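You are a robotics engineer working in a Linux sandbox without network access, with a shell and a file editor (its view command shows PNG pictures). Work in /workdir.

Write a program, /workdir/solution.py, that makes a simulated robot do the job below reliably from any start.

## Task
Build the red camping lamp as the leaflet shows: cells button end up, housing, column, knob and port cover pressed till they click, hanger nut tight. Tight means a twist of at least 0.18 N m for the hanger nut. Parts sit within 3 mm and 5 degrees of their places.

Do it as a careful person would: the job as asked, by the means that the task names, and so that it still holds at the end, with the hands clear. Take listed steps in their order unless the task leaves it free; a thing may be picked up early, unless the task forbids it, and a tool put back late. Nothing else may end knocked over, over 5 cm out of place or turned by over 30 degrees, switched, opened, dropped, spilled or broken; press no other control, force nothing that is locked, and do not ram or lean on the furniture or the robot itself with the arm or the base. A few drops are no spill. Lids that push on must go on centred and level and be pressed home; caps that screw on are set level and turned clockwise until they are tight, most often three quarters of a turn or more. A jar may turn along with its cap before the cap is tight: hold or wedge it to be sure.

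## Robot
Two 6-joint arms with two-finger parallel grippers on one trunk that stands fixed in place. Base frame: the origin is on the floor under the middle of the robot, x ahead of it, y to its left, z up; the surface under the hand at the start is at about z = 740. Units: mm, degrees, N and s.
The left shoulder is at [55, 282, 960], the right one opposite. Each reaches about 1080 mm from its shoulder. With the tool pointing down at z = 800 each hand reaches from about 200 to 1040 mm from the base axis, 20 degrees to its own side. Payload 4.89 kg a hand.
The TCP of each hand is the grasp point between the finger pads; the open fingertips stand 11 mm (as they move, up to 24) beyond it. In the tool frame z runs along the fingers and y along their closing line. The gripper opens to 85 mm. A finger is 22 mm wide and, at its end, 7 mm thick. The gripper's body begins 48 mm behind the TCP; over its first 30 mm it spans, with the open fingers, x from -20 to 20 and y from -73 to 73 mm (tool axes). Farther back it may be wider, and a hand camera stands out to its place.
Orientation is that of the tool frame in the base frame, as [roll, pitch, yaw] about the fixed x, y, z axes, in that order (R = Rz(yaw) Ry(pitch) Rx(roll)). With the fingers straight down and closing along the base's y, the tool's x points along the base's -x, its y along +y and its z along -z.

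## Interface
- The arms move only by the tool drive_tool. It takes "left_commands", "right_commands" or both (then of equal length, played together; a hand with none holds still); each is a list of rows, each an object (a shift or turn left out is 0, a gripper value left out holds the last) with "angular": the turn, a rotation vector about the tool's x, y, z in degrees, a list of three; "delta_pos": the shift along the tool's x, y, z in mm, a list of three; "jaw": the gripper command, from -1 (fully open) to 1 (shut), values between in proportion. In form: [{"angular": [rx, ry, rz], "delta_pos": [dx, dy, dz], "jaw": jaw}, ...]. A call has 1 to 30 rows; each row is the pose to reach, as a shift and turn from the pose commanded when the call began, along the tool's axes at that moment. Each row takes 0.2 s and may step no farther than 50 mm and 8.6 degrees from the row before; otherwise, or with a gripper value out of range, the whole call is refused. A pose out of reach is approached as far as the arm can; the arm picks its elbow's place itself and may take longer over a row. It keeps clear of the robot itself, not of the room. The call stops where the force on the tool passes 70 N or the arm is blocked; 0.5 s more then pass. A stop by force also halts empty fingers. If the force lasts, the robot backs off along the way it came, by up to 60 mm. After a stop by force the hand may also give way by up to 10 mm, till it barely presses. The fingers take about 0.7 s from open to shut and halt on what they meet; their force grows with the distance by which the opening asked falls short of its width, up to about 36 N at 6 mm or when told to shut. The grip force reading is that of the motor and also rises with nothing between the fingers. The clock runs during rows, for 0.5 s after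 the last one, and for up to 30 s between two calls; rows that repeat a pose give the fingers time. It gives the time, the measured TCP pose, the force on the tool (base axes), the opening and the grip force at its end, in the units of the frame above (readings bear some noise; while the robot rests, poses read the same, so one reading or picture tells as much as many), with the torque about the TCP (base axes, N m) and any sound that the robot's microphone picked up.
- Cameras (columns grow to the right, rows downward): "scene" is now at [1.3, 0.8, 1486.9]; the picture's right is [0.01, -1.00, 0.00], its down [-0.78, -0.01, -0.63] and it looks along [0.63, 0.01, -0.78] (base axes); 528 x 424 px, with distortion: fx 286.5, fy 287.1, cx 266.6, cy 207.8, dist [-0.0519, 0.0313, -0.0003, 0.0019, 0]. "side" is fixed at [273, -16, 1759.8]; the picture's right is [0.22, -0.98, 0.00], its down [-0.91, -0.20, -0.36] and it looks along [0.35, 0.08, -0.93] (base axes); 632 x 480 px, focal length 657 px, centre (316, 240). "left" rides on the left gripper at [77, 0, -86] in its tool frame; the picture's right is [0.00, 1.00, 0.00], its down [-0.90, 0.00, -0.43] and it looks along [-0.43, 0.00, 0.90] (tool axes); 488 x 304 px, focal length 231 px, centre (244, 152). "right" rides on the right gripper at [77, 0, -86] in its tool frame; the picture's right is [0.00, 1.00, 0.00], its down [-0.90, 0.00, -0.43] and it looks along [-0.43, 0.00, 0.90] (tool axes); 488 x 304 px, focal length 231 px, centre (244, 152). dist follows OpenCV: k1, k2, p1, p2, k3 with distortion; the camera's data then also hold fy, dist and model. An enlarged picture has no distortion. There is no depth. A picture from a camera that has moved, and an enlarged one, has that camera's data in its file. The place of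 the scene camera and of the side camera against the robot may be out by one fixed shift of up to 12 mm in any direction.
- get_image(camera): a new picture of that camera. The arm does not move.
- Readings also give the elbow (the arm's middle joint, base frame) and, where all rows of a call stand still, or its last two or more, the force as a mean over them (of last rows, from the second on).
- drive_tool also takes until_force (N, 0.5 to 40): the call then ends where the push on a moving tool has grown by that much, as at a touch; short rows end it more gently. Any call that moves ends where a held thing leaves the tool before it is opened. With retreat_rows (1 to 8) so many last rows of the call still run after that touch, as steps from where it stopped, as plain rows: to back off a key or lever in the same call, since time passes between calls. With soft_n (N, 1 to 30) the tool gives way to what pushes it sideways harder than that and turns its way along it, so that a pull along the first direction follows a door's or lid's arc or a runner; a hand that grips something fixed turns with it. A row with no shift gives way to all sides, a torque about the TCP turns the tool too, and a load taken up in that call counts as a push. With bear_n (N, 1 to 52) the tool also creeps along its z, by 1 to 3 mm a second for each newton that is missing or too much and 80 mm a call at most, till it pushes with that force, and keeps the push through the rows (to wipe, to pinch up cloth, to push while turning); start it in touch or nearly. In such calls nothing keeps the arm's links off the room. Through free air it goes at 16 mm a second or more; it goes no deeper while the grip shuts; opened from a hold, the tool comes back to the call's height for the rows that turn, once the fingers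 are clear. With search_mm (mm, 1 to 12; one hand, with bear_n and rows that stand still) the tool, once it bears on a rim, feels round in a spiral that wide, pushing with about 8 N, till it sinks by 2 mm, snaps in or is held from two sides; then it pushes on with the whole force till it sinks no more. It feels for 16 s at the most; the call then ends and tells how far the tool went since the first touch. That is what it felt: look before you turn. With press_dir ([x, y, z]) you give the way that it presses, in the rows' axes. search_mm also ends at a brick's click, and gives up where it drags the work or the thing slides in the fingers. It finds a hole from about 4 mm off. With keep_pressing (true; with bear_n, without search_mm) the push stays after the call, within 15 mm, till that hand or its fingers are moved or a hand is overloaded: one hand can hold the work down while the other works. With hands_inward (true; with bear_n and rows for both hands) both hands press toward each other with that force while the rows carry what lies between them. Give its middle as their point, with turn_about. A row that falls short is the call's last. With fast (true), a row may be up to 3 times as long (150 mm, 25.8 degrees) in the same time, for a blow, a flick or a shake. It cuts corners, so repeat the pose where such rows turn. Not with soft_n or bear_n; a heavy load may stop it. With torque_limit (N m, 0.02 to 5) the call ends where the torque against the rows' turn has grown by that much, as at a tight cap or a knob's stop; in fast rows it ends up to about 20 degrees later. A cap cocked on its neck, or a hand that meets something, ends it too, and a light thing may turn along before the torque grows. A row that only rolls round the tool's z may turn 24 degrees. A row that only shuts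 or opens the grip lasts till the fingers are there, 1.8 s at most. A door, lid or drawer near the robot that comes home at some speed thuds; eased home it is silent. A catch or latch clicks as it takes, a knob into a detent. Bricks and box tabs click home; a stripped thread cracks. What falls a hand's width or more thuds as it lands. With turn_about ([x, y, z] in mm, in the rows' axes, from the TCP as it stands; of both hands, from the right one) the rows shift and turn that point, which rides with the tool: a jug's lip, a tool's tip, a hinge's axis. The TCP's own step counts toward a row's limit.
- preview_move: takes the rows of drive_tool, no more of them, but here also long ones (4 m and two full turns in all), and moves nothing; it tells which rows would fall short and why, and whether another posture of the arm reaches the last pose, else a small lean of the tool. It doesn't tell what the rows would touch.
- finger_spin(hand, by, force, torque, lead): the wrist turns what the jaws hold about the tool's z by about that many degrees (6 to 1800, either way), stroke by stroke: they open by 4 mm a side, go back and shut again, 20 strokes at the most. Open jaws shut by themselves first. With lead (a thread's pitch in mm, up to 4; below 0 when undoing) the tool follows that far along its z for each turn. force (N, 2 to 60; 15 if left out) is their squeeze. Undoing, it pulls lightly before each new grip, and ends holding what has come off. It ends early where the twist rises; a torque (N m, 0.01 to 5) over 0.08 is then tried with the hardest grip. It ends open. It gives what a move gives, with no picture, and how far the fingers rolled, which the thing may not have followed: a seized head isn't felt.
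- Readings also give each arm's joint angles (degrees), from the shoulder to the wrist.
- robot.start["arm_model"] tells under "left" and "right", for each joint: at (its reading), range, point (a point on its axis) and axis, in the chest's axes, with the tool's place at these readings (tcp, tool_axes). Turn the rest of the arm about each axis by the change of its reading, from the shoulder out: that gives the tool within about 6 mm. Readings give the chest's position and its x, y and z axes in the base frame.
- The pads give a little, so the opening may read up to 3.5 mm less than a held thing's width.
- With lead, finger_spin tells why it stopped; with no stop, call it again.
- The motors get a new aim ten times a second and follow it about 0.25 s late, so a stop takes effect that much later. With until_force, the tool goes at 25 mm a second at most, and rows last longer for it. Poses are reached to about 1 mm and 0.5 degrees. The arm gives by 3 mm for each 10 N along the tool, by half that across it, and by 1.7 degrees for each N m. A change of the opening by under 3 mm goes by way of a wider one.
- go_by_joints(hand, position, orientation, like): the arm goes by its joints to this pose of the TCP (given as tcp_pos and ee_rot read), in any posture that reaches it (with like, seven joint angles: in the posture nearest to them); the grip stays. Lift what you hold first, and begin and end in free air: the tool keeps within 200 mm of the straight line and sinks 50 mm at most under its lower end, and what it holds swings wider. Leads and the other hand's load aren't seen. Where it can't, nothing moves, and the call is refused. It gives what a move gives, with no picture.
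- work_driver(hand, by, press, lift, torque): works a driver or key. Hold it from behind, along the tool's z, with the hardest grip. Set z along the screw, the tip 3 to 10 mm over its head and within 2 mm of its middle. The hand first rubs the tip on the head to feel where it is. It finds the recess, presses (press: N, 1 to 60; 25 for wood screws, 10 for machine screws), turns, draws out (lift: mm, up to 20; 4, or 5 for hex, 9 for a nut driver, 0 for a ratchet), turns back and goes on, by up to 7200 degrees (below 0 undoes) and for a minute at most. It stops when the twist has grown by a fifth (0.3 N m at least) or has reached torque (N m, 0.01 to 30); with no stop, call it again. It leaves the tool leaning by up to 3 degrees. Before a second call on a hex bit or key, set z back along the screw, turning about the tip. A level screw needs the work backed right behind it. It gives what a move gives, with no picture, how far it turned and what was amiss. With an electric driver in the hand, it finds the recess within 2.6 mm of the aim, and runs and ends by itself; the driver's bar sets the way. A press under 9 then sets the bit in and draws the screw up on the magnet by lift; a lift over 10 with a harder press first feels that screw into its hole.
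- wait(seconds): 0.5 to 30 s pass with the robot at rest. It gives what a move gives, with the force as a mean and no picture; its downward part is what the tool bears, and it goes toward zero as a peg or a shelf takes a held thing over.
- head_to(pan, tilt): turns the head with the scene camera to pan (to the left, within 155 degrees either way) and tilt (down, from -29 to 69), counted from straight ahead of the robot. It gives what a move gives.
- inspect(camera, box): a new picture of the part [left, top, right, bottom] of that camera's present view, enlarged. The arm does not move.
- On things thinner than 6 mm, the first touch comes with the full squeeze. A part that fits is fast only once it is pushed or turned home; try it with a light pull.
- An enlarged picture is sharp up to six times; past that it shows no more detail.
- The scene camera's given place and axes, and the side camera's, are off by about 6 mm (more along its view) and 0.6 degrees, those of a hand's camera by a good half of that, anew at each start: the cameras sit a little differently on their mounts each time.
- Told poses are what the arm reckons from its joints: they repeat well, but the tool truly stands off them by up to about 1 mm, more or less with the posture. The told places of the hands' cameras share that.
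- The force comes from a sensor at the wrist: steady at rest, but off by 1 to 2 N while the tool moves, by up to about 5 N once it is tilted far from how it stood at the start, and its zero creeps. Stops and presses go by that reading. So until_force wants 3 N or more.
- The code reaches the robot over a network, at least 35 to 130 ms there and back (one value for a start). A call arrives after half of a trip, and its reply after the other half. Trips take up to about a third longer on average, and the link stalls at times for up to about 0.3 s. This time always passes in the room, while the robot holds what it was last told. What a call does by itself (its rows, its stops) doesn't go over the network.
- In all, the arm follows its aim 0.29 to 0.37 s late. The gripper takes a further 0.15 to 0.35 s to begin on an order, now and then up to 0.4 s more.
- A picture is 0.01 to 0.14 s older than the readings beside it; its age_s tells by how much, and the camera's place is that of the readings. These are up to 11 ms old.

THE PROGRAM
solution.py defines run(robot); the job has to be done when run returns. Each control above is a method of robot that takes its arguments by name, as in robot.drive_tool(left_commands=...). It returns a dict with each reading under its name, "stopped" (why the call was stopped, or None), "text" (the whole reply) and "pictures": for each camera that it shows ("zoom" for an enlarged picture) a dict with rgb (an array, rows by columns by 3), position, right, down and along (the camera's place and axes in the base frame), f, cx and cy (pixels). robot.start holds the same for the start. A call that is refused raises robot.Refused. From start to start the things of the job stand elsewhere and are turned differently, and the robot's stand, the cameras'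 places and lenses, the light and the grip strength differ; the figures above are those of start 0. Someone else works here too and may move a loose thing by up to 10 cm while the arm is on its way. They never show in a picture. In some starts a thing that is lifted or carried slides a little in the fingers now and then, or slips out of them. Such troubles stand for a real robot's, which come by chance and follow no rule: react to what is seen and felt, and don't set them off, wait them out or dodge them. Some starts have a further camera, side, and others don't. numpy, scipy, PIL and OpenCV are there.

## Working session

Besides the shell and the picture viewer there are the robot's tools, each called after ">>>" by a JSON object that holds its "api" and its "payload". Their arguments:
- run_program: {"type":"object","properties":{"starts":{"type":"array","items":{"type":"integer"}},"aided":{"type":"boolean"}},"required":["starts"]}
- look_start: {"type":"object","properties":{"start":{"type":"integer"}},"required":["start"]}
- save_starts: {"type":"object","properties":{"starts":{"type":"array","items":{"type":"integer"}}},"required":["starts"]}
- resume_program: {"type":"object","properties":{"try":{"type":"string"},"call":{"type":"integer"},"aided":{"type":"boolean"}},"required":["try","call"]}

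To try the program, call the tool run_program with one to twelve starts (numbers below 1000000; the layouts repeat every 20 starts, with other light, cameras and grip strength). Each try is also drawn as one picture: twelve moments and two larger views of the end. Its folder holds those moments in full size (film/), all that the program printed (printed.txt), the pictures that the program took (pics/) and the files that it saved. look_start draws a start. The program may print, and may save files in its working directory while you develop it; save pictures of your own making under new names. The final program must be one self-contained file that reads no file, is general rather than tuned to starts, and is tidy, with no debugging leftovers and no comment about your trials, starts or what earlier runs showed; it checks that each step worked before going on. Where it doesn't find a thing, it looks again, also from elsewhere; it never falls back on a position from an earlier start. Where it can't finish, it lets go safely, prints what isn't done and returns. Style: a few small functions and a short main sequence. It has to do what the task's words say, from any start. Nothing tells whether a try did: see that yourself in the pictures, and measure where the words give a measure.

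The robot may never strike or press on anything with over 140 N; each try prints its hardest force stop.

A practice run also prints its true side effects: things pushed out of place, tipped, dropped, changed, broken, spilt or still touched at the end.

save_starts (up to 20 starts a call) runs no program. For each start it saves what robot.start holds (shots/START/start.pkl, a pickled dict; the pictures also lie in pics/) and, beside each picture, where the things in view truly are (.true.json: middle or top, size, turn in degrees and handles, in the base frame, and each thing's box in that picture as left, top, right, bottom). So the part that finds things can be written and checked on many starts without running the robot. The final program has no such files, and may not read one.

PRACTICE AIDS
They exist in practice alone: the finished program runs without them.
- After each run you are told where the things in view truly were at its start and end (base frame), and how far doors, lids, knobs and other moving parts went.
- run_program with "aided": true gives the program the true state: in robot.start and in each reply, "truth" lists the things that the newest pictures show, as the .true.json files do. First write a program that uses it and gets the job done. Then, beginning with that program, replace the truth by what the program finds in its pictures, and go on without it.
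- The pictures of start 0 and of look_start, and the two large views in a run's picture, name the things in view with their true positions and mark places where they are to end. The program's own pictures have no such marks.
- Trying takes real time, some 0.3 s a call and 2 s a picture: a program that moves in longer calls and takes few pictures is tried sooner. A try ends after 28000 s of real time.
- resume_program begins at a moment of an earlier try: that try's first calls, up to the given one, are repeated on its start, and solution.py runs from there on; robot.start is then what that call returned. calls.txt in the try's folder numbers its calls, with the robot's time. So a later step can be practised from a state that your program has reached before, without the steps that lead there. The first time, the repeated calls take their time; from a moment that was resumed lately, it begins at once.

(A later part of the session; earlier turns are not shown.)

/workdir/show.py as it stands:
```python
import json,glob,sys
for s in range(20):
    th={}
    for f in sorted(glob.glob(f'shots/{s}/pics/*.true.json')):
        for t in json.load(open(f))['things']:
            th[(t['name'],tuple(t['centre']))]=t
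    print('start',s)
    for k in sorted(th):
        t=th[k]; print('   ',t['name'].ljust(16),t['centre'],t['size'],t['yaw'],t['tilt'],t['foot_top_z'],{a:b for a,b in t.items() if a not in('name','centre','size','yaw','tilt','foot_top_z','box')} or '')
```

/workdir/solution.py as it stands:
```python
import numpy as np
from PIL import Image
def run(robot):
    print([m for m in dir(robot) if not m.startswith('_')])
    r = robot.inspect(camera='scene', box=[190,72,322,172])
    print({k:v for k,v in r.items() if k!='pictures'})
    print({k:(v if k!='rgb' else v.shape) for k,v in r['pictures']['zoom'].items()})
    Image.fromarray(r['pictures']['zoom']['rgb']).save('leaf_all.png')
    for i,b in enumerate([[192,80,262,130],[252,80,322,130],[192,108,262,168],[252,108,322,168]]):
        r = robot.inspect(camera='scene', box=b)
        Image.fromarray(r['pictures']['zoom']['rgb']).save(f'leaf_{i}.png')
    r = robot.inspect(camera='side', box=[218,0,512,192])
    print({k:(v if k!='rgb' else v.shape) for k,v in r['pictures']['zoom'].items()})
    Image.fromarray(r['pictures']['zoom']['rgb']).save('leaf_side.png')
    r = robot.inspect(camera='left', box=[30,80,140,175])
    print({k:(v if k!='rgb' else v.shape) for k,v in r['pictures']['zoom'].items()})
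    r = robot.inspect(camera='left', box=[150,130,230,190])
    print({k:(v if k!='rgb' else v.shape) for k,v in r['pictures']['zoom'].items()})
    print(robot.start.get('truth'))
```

>>> {"api": "run_program", "payload": {"starts": [0], "aided": true}}

```text
start 0: the program ran to its end; ended at 1 s after 8 calls; force stops 0; side effects: none; picture: runs/002_start0/film.png
truly, at the start (base frame, mm): lamp base middle [639.0, 0.0, 758.0], turned -152.0 degrees; green cell middle [813.0, 394.0, 773.0], turned -39.0 degrees; green cell middle [711.0, 277.0, 773.0], turned 140.0 degrees; circuit board middle [701.0, 178.0, 744.0], turned -91.0 degrees; cooling ring middle [517.0, 62.0, 746.0], turned 0.0 degrees; reflector cone middle [797.0, -286.0, 749.0], turned -136.0 degrees; white diffuser middle [661.0, -252.0, 777.0], turned -47.0 degrees; red hood middle [704.0, -381.0, 746.0], turned 93.0 degrees; red housing middle [585.0, 418.0, 772.0], turned -70.0 degrees; yellow knob middle [661.0, 279.0, 748.0], turned 146.0 degrees; port cover middle [696.0, 125.0, 748.0], turned 131.0 degrees; light column middle [574.0, -135.0, 799.0], turned -80.0 degrees; hanger nut middle [855.0, -185.0, 759.0], turned 112.0 degrees; cell stand middle [605.0, 245.0, 751.0], turned -90.0 degrees; column stand middle [574.0, -135.0, 748.0], turned -80.0 degrees; leaflet middle [896.0, 69.0, 873.0], turned -94.0 degrees
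truly, at the end (base frame, mm): lamp base middle [639.0, 0.0, 758.0], turned -152.0 degrees; green cell middle [813.0, 394.0, 773.0], turned -39.0 degrees; green cell middle [711.0, 277.0, 773.0], turned 140.0 degrees; circuit board middle [701.0, 178.0, 744.0], turned -91.0 degrees; cooling ring middle [517.0, 62.0, 746.0], turned 0.0 degrees; reflector cone middle [797.0, -286.0, 749.0], turned -136.0 degrees; white diffuser middle [661.0, -252.0, 777.0], turned -47.0 degrees; red hood middle [704.0, -381.0, 746.0], turned 93.0 degrees; red housing middle [585.0, 418.0, 772.0], turned -70.0 degrees; yellow knob middle [661.0, 279.0, 748.0], turned 146.0 degrees; port cover middle [696.0, 125.0, 748.0], turned 131.0 degrees; light column middle [574.0, -135.0, 799.0], turned -80.0 degrees; hanger nut middle [855.0, -185.0, 759.0], turned 112.0 degrees; cell stand middle [605.0, 245.0, 751.0], turned -90.0 degrees; column stand middle [574.0, -135.0, 748.0], turned -80.0 degrees; leaflet middle [896.0, 69.0, 873.0], turned -94.0 degrees
265.3, 1128.6]), 'right': array([ 3.e-04,  1.e+00, -5.e-04]), 'down': array([ 0.9019, -0.    ,  0.4318]), 'along': array([ 4.318e-01, -6.000e-04, -9.019e-01]), 'f': 1170.6, 'cx': 517.6, 'cy': 111.5, 'age_s': 0.029, 'rgb': (304, 488, 3)}
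[{'name': 'lamp base', 'centre': [639.0, 0.0, 758.0], 'size': [120.0, 86.0, 36.0], 'yaw': -152.0, 'tilt': 0, 'foot_top_z': [740.0, 776.0]}, {'name': 'green cell', 'centre': [813.0, 394.0, 773.0], 'size': [18.0, 18.0, 66.0], 'yaw': -39.0, 'tilt': 0, 'foot_top_z': [740.0, 806.0]}, {'name': 'green cell', 'centre': [711.0, 277.0, 773.0], 'size': [18.0, 18.0, 66.0], 'yaw': 140.0, 'tilt': 0, 'foot_top_z': [740.0, 806.0]}, {'name': 'circuit board', 'centre': [701.0, 178.0, 744.0], 'size': [30.0, 10.0, 56.0], 'yaw': -91.0, 'tilt': 84, 'foot_top_z': [736.0, 752.0]}, {'name': 'cooling ring', 'centre': [517.0, 62.0, 746.0], 'size': [36.0, 36.0, 12.0], 'yaw': 0.0, 'tilt': 0, 'foot_top_z': [740.0, 752.0]}, {'name': 'reflector cone', 'centre': [797.0, -286.0, 749.0], 'size': [42.0, 42.0, 19.0], 'yaw': -136.0, 'tilt': 0, 'foot_top_z': [740.0, 759.0]}, {'name': 'white diffuser', 'centre': [661.0, -252.0, 777.0], 'size': [52.0, 52.0, 74.0], 'yaw': -47.0, 'tilt': 0, 'foot_top_z': [740.0, 814.0]}, {'name': 'red hood', 'centre': [704.0, -381.0, 746.0], 'size': [58.0, 58.0, 12.0], 'yaw': 93.0, 'tilt': 0, 'foot_top_z': [740.0, 752.0]}, {'name': 'red housing', 'centre': [585.0, 418.0, 772.0], 'size': [58.0, 58.0, 65.0], 'yaw': -70.0, 'tilt': 0, 'foot_top_z': [740.0, 805.0]}, {'name': 'yellow knob', 'centre': [661.0, 279.0, 748.0], 'size': [21.0, 21.0, 16.0], 'yaw': 146.0, 'tilt': 0, 'foot_top_z': [740.0, 756.0]}, {'name': 'port cover', 'centre': [696.0, 125.0, 748.0], 'size': [18.0, 12.0, 17.0], 'yaw': 131.0, 'tilt': 0, 'foot_top_z': [740.0, 757.0]}, {'name': 'light column', 'centre': [574.0, -135.0, 799.0], 'size': [18.0, 18.0, 105.0], 'yaw': -80.0, 'tilt': 0, 'foot_top_z': [747.0, 852.0]}, {'name': 'hanger nut', 'centre': [855.0, -185.0, 759.0], 'size': [28.0, 28.0, 38.0], 'yaw': 112.0, 'tilt':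 0, 'foot_top_z': [740.0, 777.0]}, {'name': 'cell stand', 'centre': [605.0, 245.0, 751.0], 'size': [200.0, 50.0, 22.0], 'yaw': -90.0, 'tilt': 0, 'foot_top_z': [740.0, 762.0]}, {'name': 'column stand', 'centre': [574.0, -135.0, 748.0], 'size': [50.0, 50.0, 16.0], 'yaw': -80.0, 'tilt': 0, 'foot_top_z': [740.0, 756.0]}, {'name': 'leaflet', 'centre': [896.0, 69.0, 873.0], 'size': [420.0, 193.0, 265.0], 'yaw': -94.0, 'tilt': 0, 'foot_top_z': [740.0, 1005.0]}]
```

```bash
cd /workdir; ls -R runs/002_start0 | head -50; cat runs/002_start0/calls.txt; head -c 3000 runs/002_start0/printed.txt; python3 show.py | grep -n -E "port cover|start"
```

```text
runs/002_start0:
calls.txt
film
film.png
leaf_0.png
leaf_1.png
leaf_2.png
leaf_3.png
leaf_all.png
leaf_side.png
pics
printed.txt
solution.py

runs/002_start0/film:
00_0s.png
01_0s.png
02_0s.png
03_0s.png
04_0s.png
05_0s.png
06_1s.png
07_1s.png
08_1s.png
09_1s.png
10_1s.png
11_1s.png

runs/002_start0/pics:
000_left.json
000_left.png
000_right.json
000_right.png
000_scene.json
000_scene.png
000_side.json
000_side.png
001_zoom.json
001_zoom.png
002_zoom.json
002_zoom.png
003_zoom.json
003_zoom.png
004_zoom.json
004_zoom.png
005_zoom.json
005_zoom.png
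006_zoom.json
006_zoom.png
007_zoom.json
1 0.1 s inspect
2 0.3 s inspect
3 0.5 s inspect
4 0.7 s inspect
5 0.9 s inspect
6 1.1 s inspect
7 1.4 s inspect
8 1.4 s inspect
['Refused', 'start']
{'stopped': None, 'text': '3.95 times; it has an f, cx and cy of its own', '3.95 times; it has an f, cx and cy of its own': '', 'truth': [{'name': 'lamp base', 'centre': [639.0, 0.0, 758.0], 'size': [120.0, 86.0, 36.0], 'yaw': -152.0, 'tilt': 0, 'foot_top_z': [740.0, 776.0]}, {'name': 'green cell', 'centre': [813.0, 394.0, 773.0], 'size': [18.0, 18.0, 66.0], 'yaw': -39.0, 'tilt': 0, 'foot_top_z': [740.0, 806.0]}, {'name': 'green cell', 'centre': [711.0, 277.0, 773.0], 'size': [18.0, 18.0, 66.0], 'yaw': 140.0, 'tilt': 0, 'foot_top_z': [740.0, 806.0]}, {'name': 'circuit board', 'centre': [701.0, 178.0, 744.0], 'size': [30.0, 10.0, 56.0], 'yaw': -91.0, 'tilt': 84, 'foot_top_z': [736.0, 752.0]}, {'name': 'cooling ring', 'centre': [517.0, 62.0, 746.0], 'size': [36.0, 36.0, 12.0], 'yaw': 0.0, 'tilt': 0, 'foot_top_z': [740.0, 752.0]}, {'name': 'reflector cone', 'centre': [797.0, -286.0, 749.0], 'size': [42.0, 42.0, 19.0], 'yaw': -136.0, 'tilt': 0, 'foot_top_z': [740.0, 759.0]}, {'name': 'white diffuser', 'centre': [661.0, -252.0, 777.0], 'size': [52.0, 52.0, 74.0], 'yaw': -47.0, 'tilt': 0, 'foot_top_z': [740.0, 814.0]}, {'name': 'red hood', 'centre': [704.0, -381.0, 746.0], 'size': [58.0, 58.0, 12.0], 'yaw': 93.0, 'tilt': 0, 'foot_top_z': [740.0, 752.0]}, {'name': 'red housing', 'centre': [585.0, 418.0, 772.0], 'size': [58.0, 58.0, 65.0], 'yaw': -70.0, 'tilt': 0, 'foot_top_z': [740.0, 805.0]}, {'name': 'yellow knob', 'centre': [661.0, 279.0, 748.0], 'size': [21.0, 21.0, 16.0], 'yaw': 146.0, 'tilt': 0, 'foot_top_z': [740.0, 756.0]}, {'name': 'port cover', 'centre': [696.0, 125.0, 748.0], 'size':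 [18.0, 12.0, 17.0], 'yaw': 131.0, 'tilt': 0, 'foot_top_z': [740.0, 757.0]}, {'name': 'light column', 'centre': [574.0, -135.0, 799.0], 'size': [18.0, 18.0, 105.0], 'yaw': -80.0, 'tilt': 0, 'foot_top_z': [747.0, 852.0]}, {'name': 'hanger nut', 'centre': [855.0, -185.0, 759.0], 'size': [28.0, 28.0, 38.0], 'yaw': 112.0, 'tilt': 0, 'foot_top_z': [740.0, 777.0]}, {'name': 'cell stand', 'centre': [605.0, 245.0, 751.0], 'size': [200.0, 50.0, 22.0], 'yaw': -90.0, 'tilt': 0, 'foot_top_z': [740.0, 762.0]}, {'name': 'column stand', 'centre': [574.0, -135.0, 748.0], 'size': [50.0, 50.0, 16.0], 'yaw': -80.0, 'tilt': 0, 'foot_top_z': [740.0, 756.0]}, {'name': 'leaflet', 'centre': [896.0, 69.0, 873.0], 'size': [420.0, 193.0, 265.0], 'yaw': -94.0, 'tilt': 0, 'foot_top_z': [740.0, 1005.0]}]}
{'position': array([1.3000e+00, 8.0000e-01, 1.4869e+03]), 'right': array([ 0.0083, -1.    ,  0.    ]), 'down': array([-0.7771, -0.0065, -0.6293]), 'along': array([ 0.6293,  0.0052, -0.7772]), 'f': 1132.1, 'cx': 307.3, 'cy': 554.4, 'age_s': 0.023, 'rgb': (425, 528, 3)}
{'position': array([ 273. ,  -16. , 1759.8]), 'right': array([ 0.2153, -0.9765,  0.    ]), 'down': array([-0.9099, -0.2006, -0.3632]), 'along': array([ 0.3547,  0.0782, -0.9317]), 'f': 1412.9, 'cx': 210.7, 'cy': 515.9, 'age_s': 0.089, 'rgb': (480, 632, 3)}
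{'position': array([ 497.8,  265.3, 1128.6]), 'right1:start 0
12:    port cover       [696.0, 125.0, 748.0] [18.0, 12.0, 17.0] 131.0 0 [740.0, 757.0] 
18:start 1
28:    port cover       [794.0, 180.0, 748.0] [18.0, 12.0, 17.0] 153.0 0 [740.0, 757.0] 
34:start 2
45:    port cover       [644.0, -168.0, 748.0] [18.0, 12.0, 17.0] 2.0 0 [740.0, 757.0] 
51:start 3
62:    port cover       [776.0, -168.0, 748.0] [18.0, 12.0, 17.0] -91.0 0 [740.0, 757.0] 
68:start 4
79:    port cover       [505.0, 27.0, 748.0] [18.0, 12.0, 17.0] 6.0 0 [740.0, 757.0] 
85:start 5
96:    port cover       [674.0, -135.0, 748.0] [18.0, 12.0, 17.0] 131.0 0 [740.0, 757.0] 
102:start 6
112:    port cover       [731.0, 15.0, 748.0] [18.0, 12.0, 17.0] -170.0 0 [740.0, 757.0] 
118:start 7
129:    port cover       [678.0, -70.0, 748.0] [18.0, 12.0, 17.0] 18.0 0 [740.0, 757.0] 
135:start 8
146:    port cover       [561.0, 100.0, 748.0] [18.0, 12.0, 17.0] 57.0 0 [740.0, 757.0] 
152:start 9
163:    port cover       [751.0, -20.0, 748.0] [18.0, 12.0, 17.0] 176.0 0 [740.0, 757.0] 
169:start 10
180:    port cover       [534.0, 166.0, 748.0] [18.0, 12.0, 17.0] 81.0 0 [740.0, 757.0] 
186:start 11
196:    port cover       [791.0, 344.0, 748.0] [18.0, 12.0, 17.0] 143.0 0 [740.0, 757.0] 
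202:start 12
213:    port cover       [660.0, 28.0, 748.0] [18.0, 12.0, 17.0] 175.0 0 [740.0, 757.0] 
219:start 13
230:    port cover       [620.0, 162.0, 746.0] [18.0, 12.0, 17.0] 85.0 90 [740.0, 752.0] 
236:start 14
246:    port cover       [659.0, -118.0, 748.0] [18.0, 12.0, 17.0] 7.0 180 [740.0, 757.0] 
252:start 15
262:    port cover       [756.0, -82.0, 748.0] [18.0, 12.0, 17.0] -108.0 0 [740.0, 757.0] 
268:start 16
278:    port cover       [893.0, 30.0, 748.0] [18.0, 12.0, 17.0] 102.0 0 [740.0, 757.0] 
284:start 17
294:    port cover       [710.0, 59.0, 748.0] [18.0, 12.0, 17.0] 167.0 0 [740.0, 757.0] 
300:start 18
310:    port cover       [830.0, 212.0, 748.0] [18.0, 12.0, 17.0] -174.0 0 [740.0, 757.0] 
316:start 19
326:    port cover       [739.0, -86.0, 748.0] [18.0, 12.0, 17.0] -131.0 0 [740.0, 757.0] 
```

View /workdir/runs/002_start0/film.png

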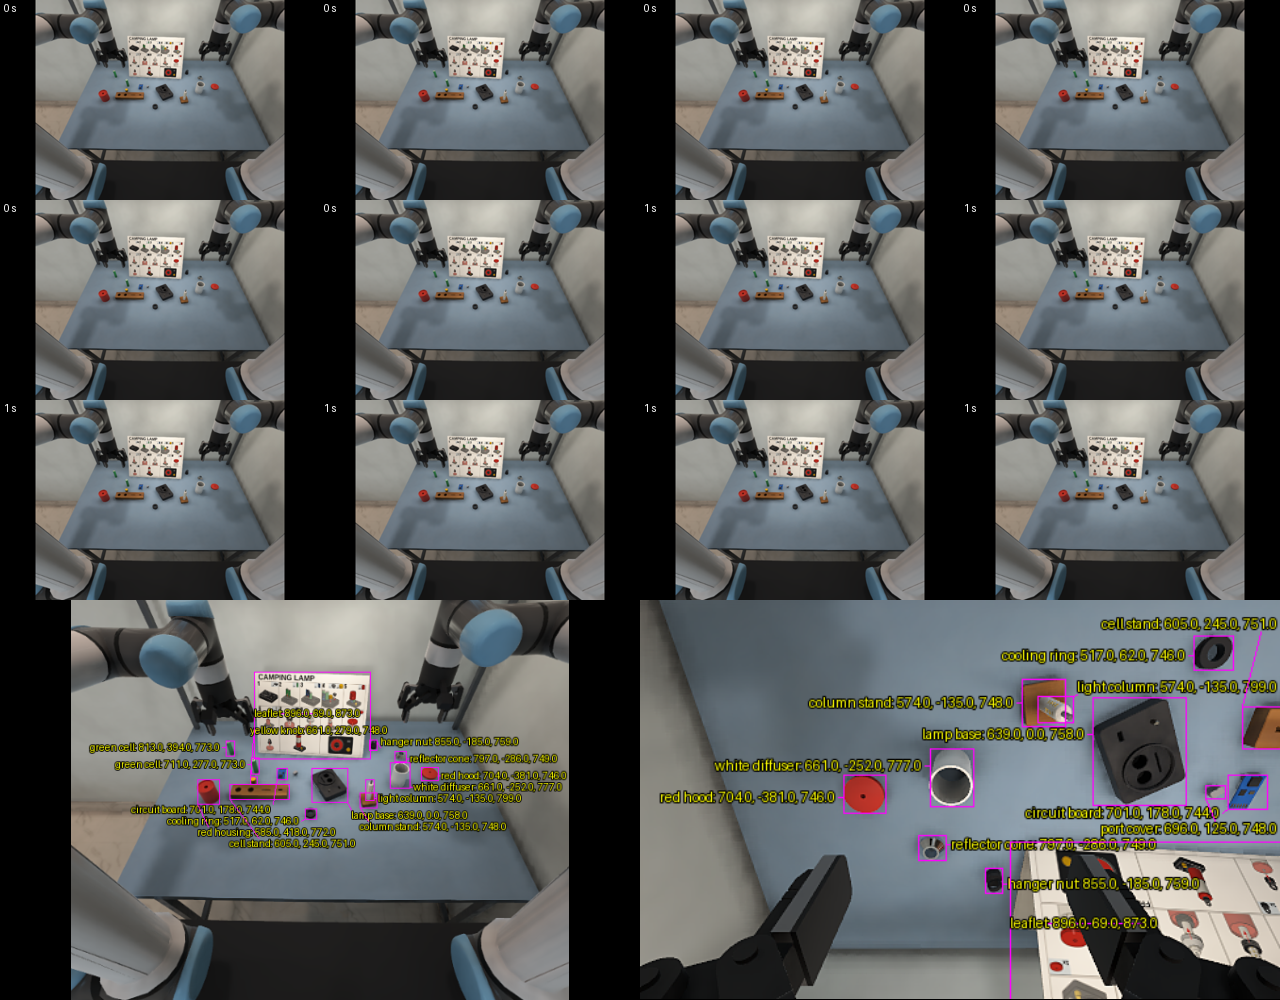

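```bash
cd /workdir; python3 -c "
from PIL import Image
ims=[Image.open(f'runs/002_start0/leaf_{s}.png') for s in range(4)]
W=Image.new('RGB',(528*2,425*2))
for i,im in enumerate(ims): W.paste(im,((i%2)*528,(i//2)*425))
W.resize((1584,1275),Image.LANCZOS).save('pics/a.png')
"
```

```text
(no output)
```

View /workdir/pics/a.png

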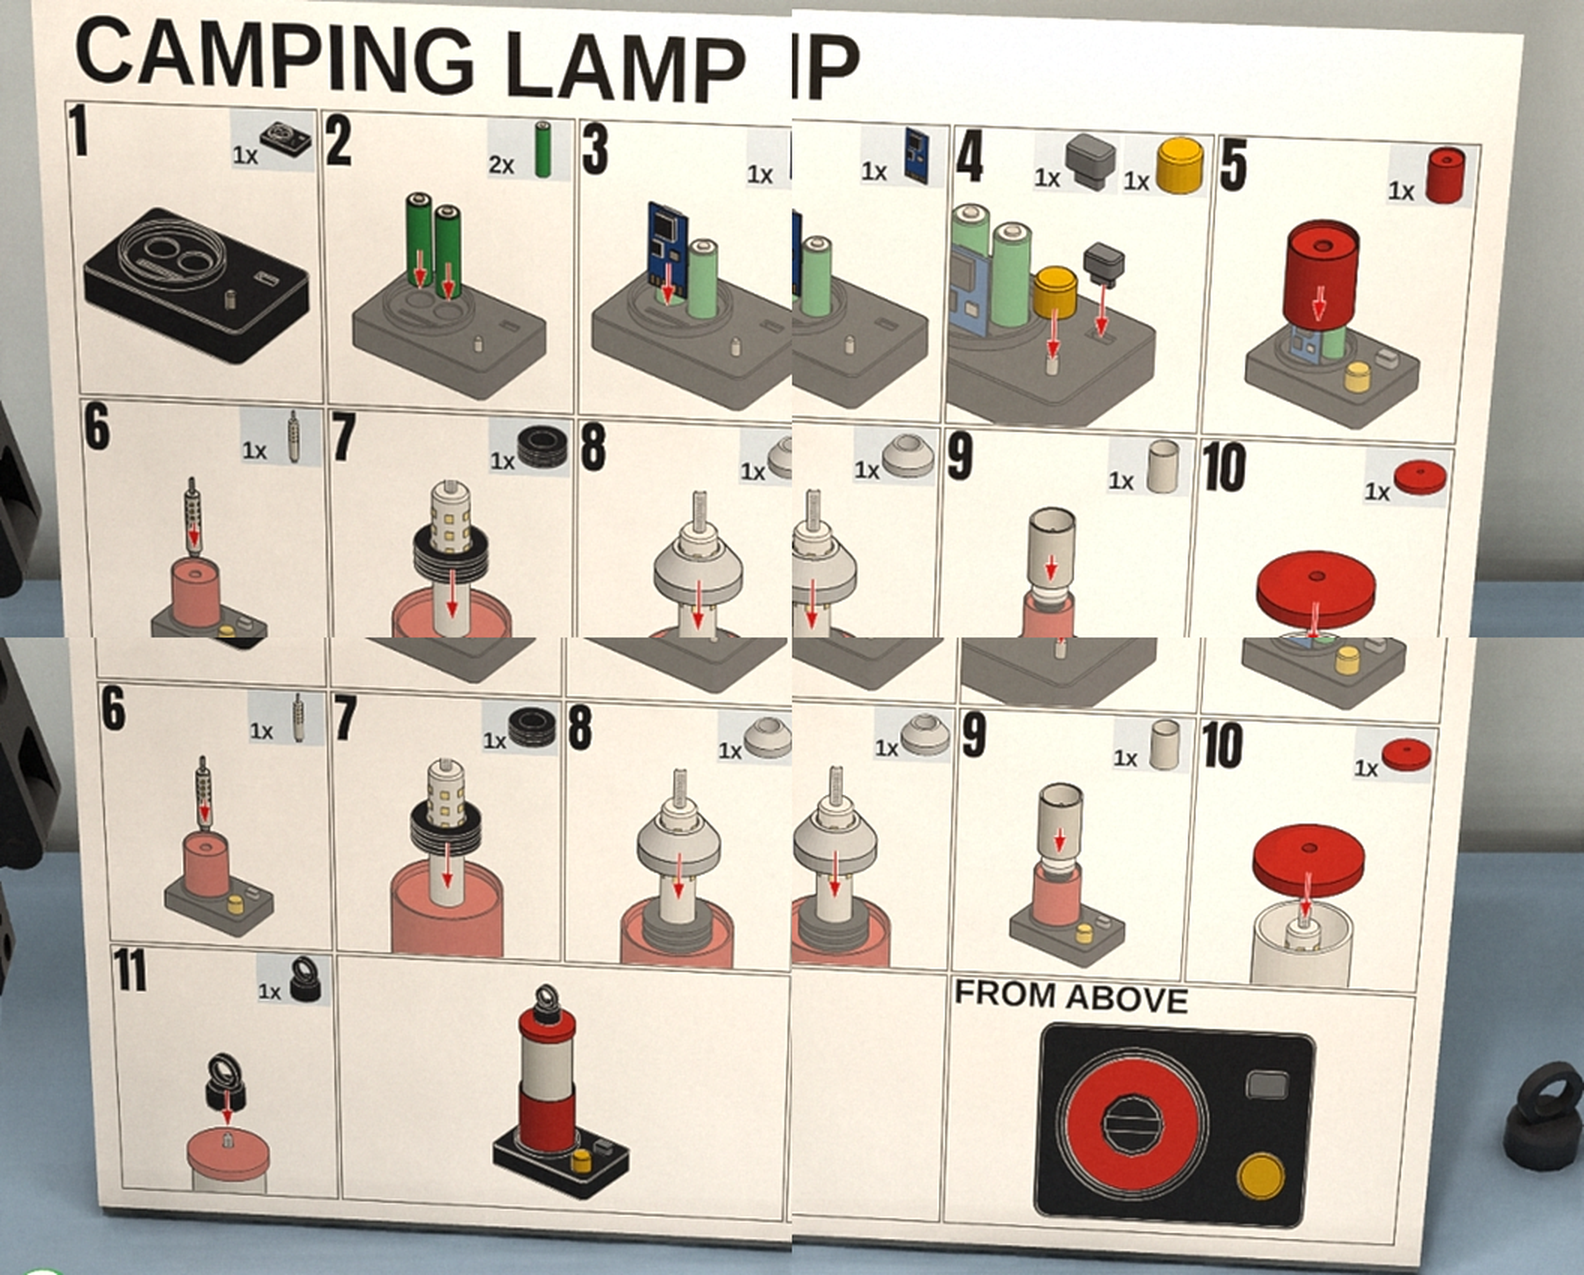

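```bash
cd /workdir; mkdir -p dev; cat > dev/base.py <<'E'
import numpy as np, cv2, json, time
from scipy.spatial.transform import Rotation as Rot
from PIL import Image

def rpy(a): return Rot.from_euler('xyz', a, degrees=True).as_matrix()
def down(yaw): return Rot.from_euler('z', yaw, degrees=True).as_matrix() @ np.diag([-1.,1,-1])
def rot(axis, deg): return Rot.from_rotvec(np.radians(deg)*np.array(axis,float)/np.linalg.norm(axis)).as_matrix()
CAM=np.array([77,0,-86.]); CAMR=np.array([[0,1,0],[-0.902,0,-0.4317],[-0.4317,0,0.902]]).T

class H:
    def __init__(s, robot, name):
        s.robot=robot; s.n=name; s.take(robot.start)
    def take(s,r):
        s.r=r; s.p=np.array(r[s.n+'_tcp_pos']); s.R=rpy(r[s.n+'_ee_rot']); s.f=np.array(r[s.n+'_wrist_force']); s.open=r[s.n+'_opening']
        return r
    def drive(s, rows, **k):
        return s.take(s.robot.drive_tool(**{s.n+'_commands':rows}, **k))
    def go(s,p,R=None,jaw=None,step=45,hold=0,**k):
        p=np.array(p,float)
        R=s.R if R is None else R
        while True:
            d=s.R.T@(p-s.p); w=Rot.from_matrix(s.R.T@R).as_rotvec(degrees=True)
            n=max(1,int(np.ceil(max(np.linalg.norm(d)/step,np.linalg.norm(w)/8.3))))
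            rows=[{'delta_pos':list(d*i/n),'angular':list(w*i/n)} for i in range(1,min(n,30)+1)]
            rows+= [dict(rows[-1]) for _ in range(hold)]
            if jaw is not None:
                for r in rows: r['jaw']=jaw
            r=s.drive(rows,**k)
            if n<=30 or r['stopped']: return r
    def zoom(s,P,size,name=None):
        c=s.p+s.R@CAM; q=(s.R@CAMR).T@(np.array(P)-c)
        u,v=244+231*q[0]/q[2],152+231*q[1]/q[2]; h=231*size/2/q[2]
        r=s.robot.inspect(camera=s.n,box=[int(max(0,u-h)),int(max(0,v-h)),int(min(488,u+h)),int(min(304,v+h))])
        z=r['pictures']['zoom']
        if name: save(z,name)
        return z
def save(z,name):
    Image.fromarray(z['rgb']).save(name+'.png')
    json.dump({k:(v.tolist() if hasattr(v,'tolist') else v) for k,v in z.items() if k!='rgb'},open(name+'.json','w'))
def brief(r,n):
    return {k:v for k,v in r.items() if k not in('pictures','text','truth') and not k.startswith(('chest','head')) and not k.startswith('left' if n=='right' else 'right') and 'elbow' not in k}
E
cat > dev/p1.py <<'E'
def run(robot):
    T={t['name']:np.array(t['centre']) for t in robot.start['truth']}
    L=H(robot,'left'); R=H(robot,'right')
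    for i,b in enumerate([[238,88,262,112],[260,88,290,114],[266,138,316,166]]):
        r = robot.inspect(camera='scene', box=b); save(r['pictures']['zoom'],f'leaf{i}')
    t=time.time()
    def view(h,name,size,yaw,tilt,dist,tag=''):
        # camera axis 'tilt' degrees off the vertical
        Rt=down(yaw)@rot([0,1,0],-(tilt-25.6))
        P=T[name]
        ax=Rt@CAMR[:,2]
        p=P-ax*dist-Rt@CAM
        h.go([h.p[0],h.p[1],max(h.p[2],900)])
        h.go([p[0],p[1],max(p[2],900)],Rt)
        r=h.go(p,Rt)
        print(name,p,brief(r,h.n),list(r['pictures']),time.time()-t)
        h.zoom(P,size,name.replace(' ','_')+f'_{yaw}_{tilt}')
    view(L,'lamp base',150,0,0,215)
    h=L
    for i,(dx,dy) in enumerate([(22,10),(-35,-20)]): h.zoom(T['lamp base']+[dx,dy,8],80,f'base_part{i}')
    view(L,'lamp base',150,0,45,240)
    view(L,'circuit board',70,0,0,200)
    view(L,'port cover',40,0,40,200)
    view(L,'yellow knob',40,0,40,240)
    view(L,'green cell',80,0,40,200)
    view(L,'red housing',100,0,40,220)
    view(L,'red housing',80,0,0,220)
    view(L,'cell stand',210,0,0,220)
    L.go([L.p[0],L.p[1],1000]);L.go([550,350,1000],down(0))
    view(R,'light column',130,0,45,250)
    view(R,'white diffuser',110,0,40,230)
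    view(R,'red hood',80,0,40,220)
    view(R,'reflector cone',60,0,40,240)
    view(R,'hanger nut',60,0,40,240)
    view(R,'cooling ring',60,0,40,200)
E
cat dev/base.py dev/p1.py > solution.py
```

```text
(no output)
```

>>> {"api": "run_program", "payload": {"starts": [0], "aided": true}}

```text
start 0: the program ran to its end; ended at 68 s after 67 calls; force stops 0; side effects: none; picture: runs/003_start0/film.png
truly, at the start (base frame, mm): lamp base middle [639.0, 0.0, 758.0], turned -152.0 degrees; green cell middle [813.0, 394.0, 773.0], turned -39.0 degrees; green cell middle [711.0, 277.0, 773.0], turned 140.0 degrees; circuit board middle [701.0, 178.0, 744.0], turned -91.0 degrees; cooling ring middle [517.0, 62.0, 746.0], turned 0.0 degrees; reflector cone middle [797.0, -286.0, 749.0], turned -136.0 degrees; white diffuser middle [661.0, -252.0, 777.0], turned -47.0 degrees; red hood middle [704.0, -381.0, 746.0], turned 93.0 degrees; red housing middle [585.0, 418.0, 772.0], turned -70.0 degrees; yellow knob middle [661.0, 279.0, 748.0], turned 146.0 degrees; port cover middle [696.0, 125.0, 748.0], turned 131.0 degrees; light column middle [574.0, -135.0, 799.0], turned -80.0 degrees; hanger nut middle [855.0, -185.0, 759.0], turned 112.0 degrees; cell stand middle [605.0, 245.0, 751.0], turned -90.0 degrees; column stand middle [574.0, -135.0, 748.0], turned -80.0 degrees; leaflet middle [896.0, 69.0, 873.0], turned -94.0 degrees
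truly, at the end (base frame, mm): lamp base middle [639.0, 0.0, 758.0], turned -152.0 degrees; green cell middle [813.0, 394.0, 773.0], turned -39.0 degrees; green cell middle [711.0, 277.0, 773.0], turned 140.0 degrees; circuit board middle [701.0, 178.0, 744.0], turned -91.0 degrees; cooling ring middle [517.0, 62.0, 746.0], turned 0.0 degrees; white diffuser middle [661.0, -252.0, 777.0], turned -47.0 degrees; red hood middle [704.0, -381.0, 746.0], turned 93.0 degrees; red housing middle [585.0, 418.0, 772.0], turned -70.0 degrees; yellow knob middle [661.0, 279.0, 748.0], turned 146.0 degrees; port cover middle [696.0, 125.0, 748.0], turned 131.0 degrees; light column middle [574.0, -135.0, 799.0], turned -80.0 degrees; hanger nut middle [855.0, -185.0, 759.0], turned 112.0 degrees; cell stand middle [605.0, 245.0, 751.0], turned -90.0 degrees; column stand middle [574.0, -135.0, 748.0], turned -80.0 degrees; leaflet middle [896.0, 69.0, 873.0], turned -94.0 degrees
'right_wrist_force': [0.9, -1.6, 0.5], 'right_moment': [0.24, 0.15, 0.05], 'right_opening': 85.3, 'right_grasp_force': 0.0, 'right_joint angles': [21.5, 7.1, 0.0, 125.3, 150.5, 97.2, 20.0], "right joints allow a turn about the tool's z of": [150.0, -190.0]} [] 34.64739465713501
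white diffuser [ 609.20343906 -252.          889.10056448] {'stopped': None, 't': 48.7, 'right_tcp_pos': [609.7, -252.0, 888.7], 'right_ee_rot': [179.9, 14.4, 179.8], 'right_wrist_force': [0.7, -0.9, 0.8], 'right_moment': [0.13, 0.11, 0.02], 'right_opening': 85.3, 'right_grasp_force': 0.1, 'right_joint angles': [3.9, 16.2, 0.0, 117.3, 147.8, 90.9, 3.9], "right joints allow a turn about the tool's z of": [170.0, -170.0]} [] 37.47251796722412
red hood [ 658.62799535 -381.          850.43753861] {'stopped': None, 't': 52.5, 'right_tcp_pos': [658.4, -380.8, 850.2], 'right_ee_rot': [-179.8, 14.7, -180.0], 'right_wrist_force': [0.5, -1.2, 0.3], 'right_moment': [0.19, 0.07, 0.03], 'right_opening': 85.3, 'right_grasp_force': 0.1, 'right_joint angles': [-10.1, 22.7, 0.0, 115.6, 152.8, 87.7, -9.9], "right joints allow a turn about the tool's z of": [180.0, -160.0]} [] 40.743454456329346
reflector cone [ 738.77888277 -286.          868.76359035] {'stopped': None, 't': 56.9, 'right_tcp_pos': [738.8, -285.2, 868.8], 'right_ee_rot': [-180.0, 14.5, -179.6], 'right_wrist_force': [1.2, -1.3, 0.6], 'right_moment': [0.2, 0.17, 0.05], 'right_opening': 85.3, 'right_grasp_force': 0.0, 'right_joint angles': [0.0, 30.7, 0.0, 98.4, 143.7, 89.9, -0.4], "right joints allow a turn about the tool's z of": [170.0, -170.0]} [] 43.55606150627136
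hanger nut [ 796.77888277 -185.          878.76359035] {'stopped': None, 't': 62.1, 'right_tcp_pos': [797.0, -185.0, 878.3], 'right_ee_rot': [179.9, 14.4, -179.8], 'right_wrist_force': [0.5, -1.4, 0.5], 'right_moment': [0.21, 0.08, 0.04], 'right_opening': 85.3, 'right_grasp_force': 0.0, 'right_joint angles': [8.3, 39.4, 0.0, 81.3, 135.0, 91.9, 7.8], "right joints allow a turn about the tool's z of": [160.0, -180.0]} [] 47.063772439956665
cooling ring [484.47710793  62.         835.11148686] {'stopped': None, 't': 67.7, 'right_tcp_pos': [484.8, 61.8, 835.9], 'right_ee_rot': [-179.8, 14.4, -179.7], 'right_wrist_force': [0.6, -1.1, 0.8], 'right_moment': [0.17, 0.11, 0.04], 'right_opening': 85.3, 'right_grasp_force': 0.1, 'right_joint angles': [40.1, 30.1, 0.0, 104.7, 145.8, 99.3, 38.9], "right joints allow a turn about the tool's z of": [130.0, -210.0]} [] 51.214391231536865
```

```bash
cd /workdir; cat > mont.py <<'E'
import sys
from PIL import Image, ImageDraw
import os
def mont(files,out,cols=3,scale=1.0):
    ims=[Image.open(f).convert('RGB') for f in files]
    w=int(max(i.width for i in ims)*scale); h=int(max(i.height for i in ims)*scale)
    W=Image.new('RGB',(w*cols,h*((len(ims)+cols-1)//cols)))
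    for i,(f,im) in enumerate(zip(files,ims)):
        if scale!=1: im=im.resize((int(im.width*scale),int(im.height*scale)),Image.LANCZOS)
        ImageDraw.Draw(im).text((2,2),os.path.basename(f),fill=(255,255,0))
        W.paste(im,((i%cols)*w,(i//cols)*h))
    W.save(out)
if __name__=='__main__':
    mont(sys.argv[3:],'pics/a.png',int(sys.argv[1]),float(sys.argv[2]))
E
cd runs/003_start0; ls *.png; cd ../..; python3 mont.py 3 1.1 runs/003_start0/{leaf0,leaf1,leaf2,lamp_base_0_0,base_part0,base_part1,lamp_base_0_45,circuit_board_0_0,port_cover_0_40}.png; cp pics/a.png pics/b.png;  python3 mont.py 3 1.1 runs/003_start0/{yellow*,green*,red_*,cell_*,light*,white*,refl*,hanger*,cool*}.png
```

```text
base_part0.png
base_part1.png
cell_stand_0_0.png
circuit_board_0_0.png
cooling_ring_0_40.png
film.png
green_cell_0_40.png
hanger_nut_0_40.png
lamp_base_0_0.png
lamp_base_0_45.png
leaf0.png
leaf1.png
leaf2.png
light_column_0_45.png
port_cover_0_40.png
red_hood_0_40.png
red_housing_0_0.png
red_housing_0_40.png
reflector_cone_0_40.png
white_diffuser_0_40.png
yellow_knob_0_40.png
```

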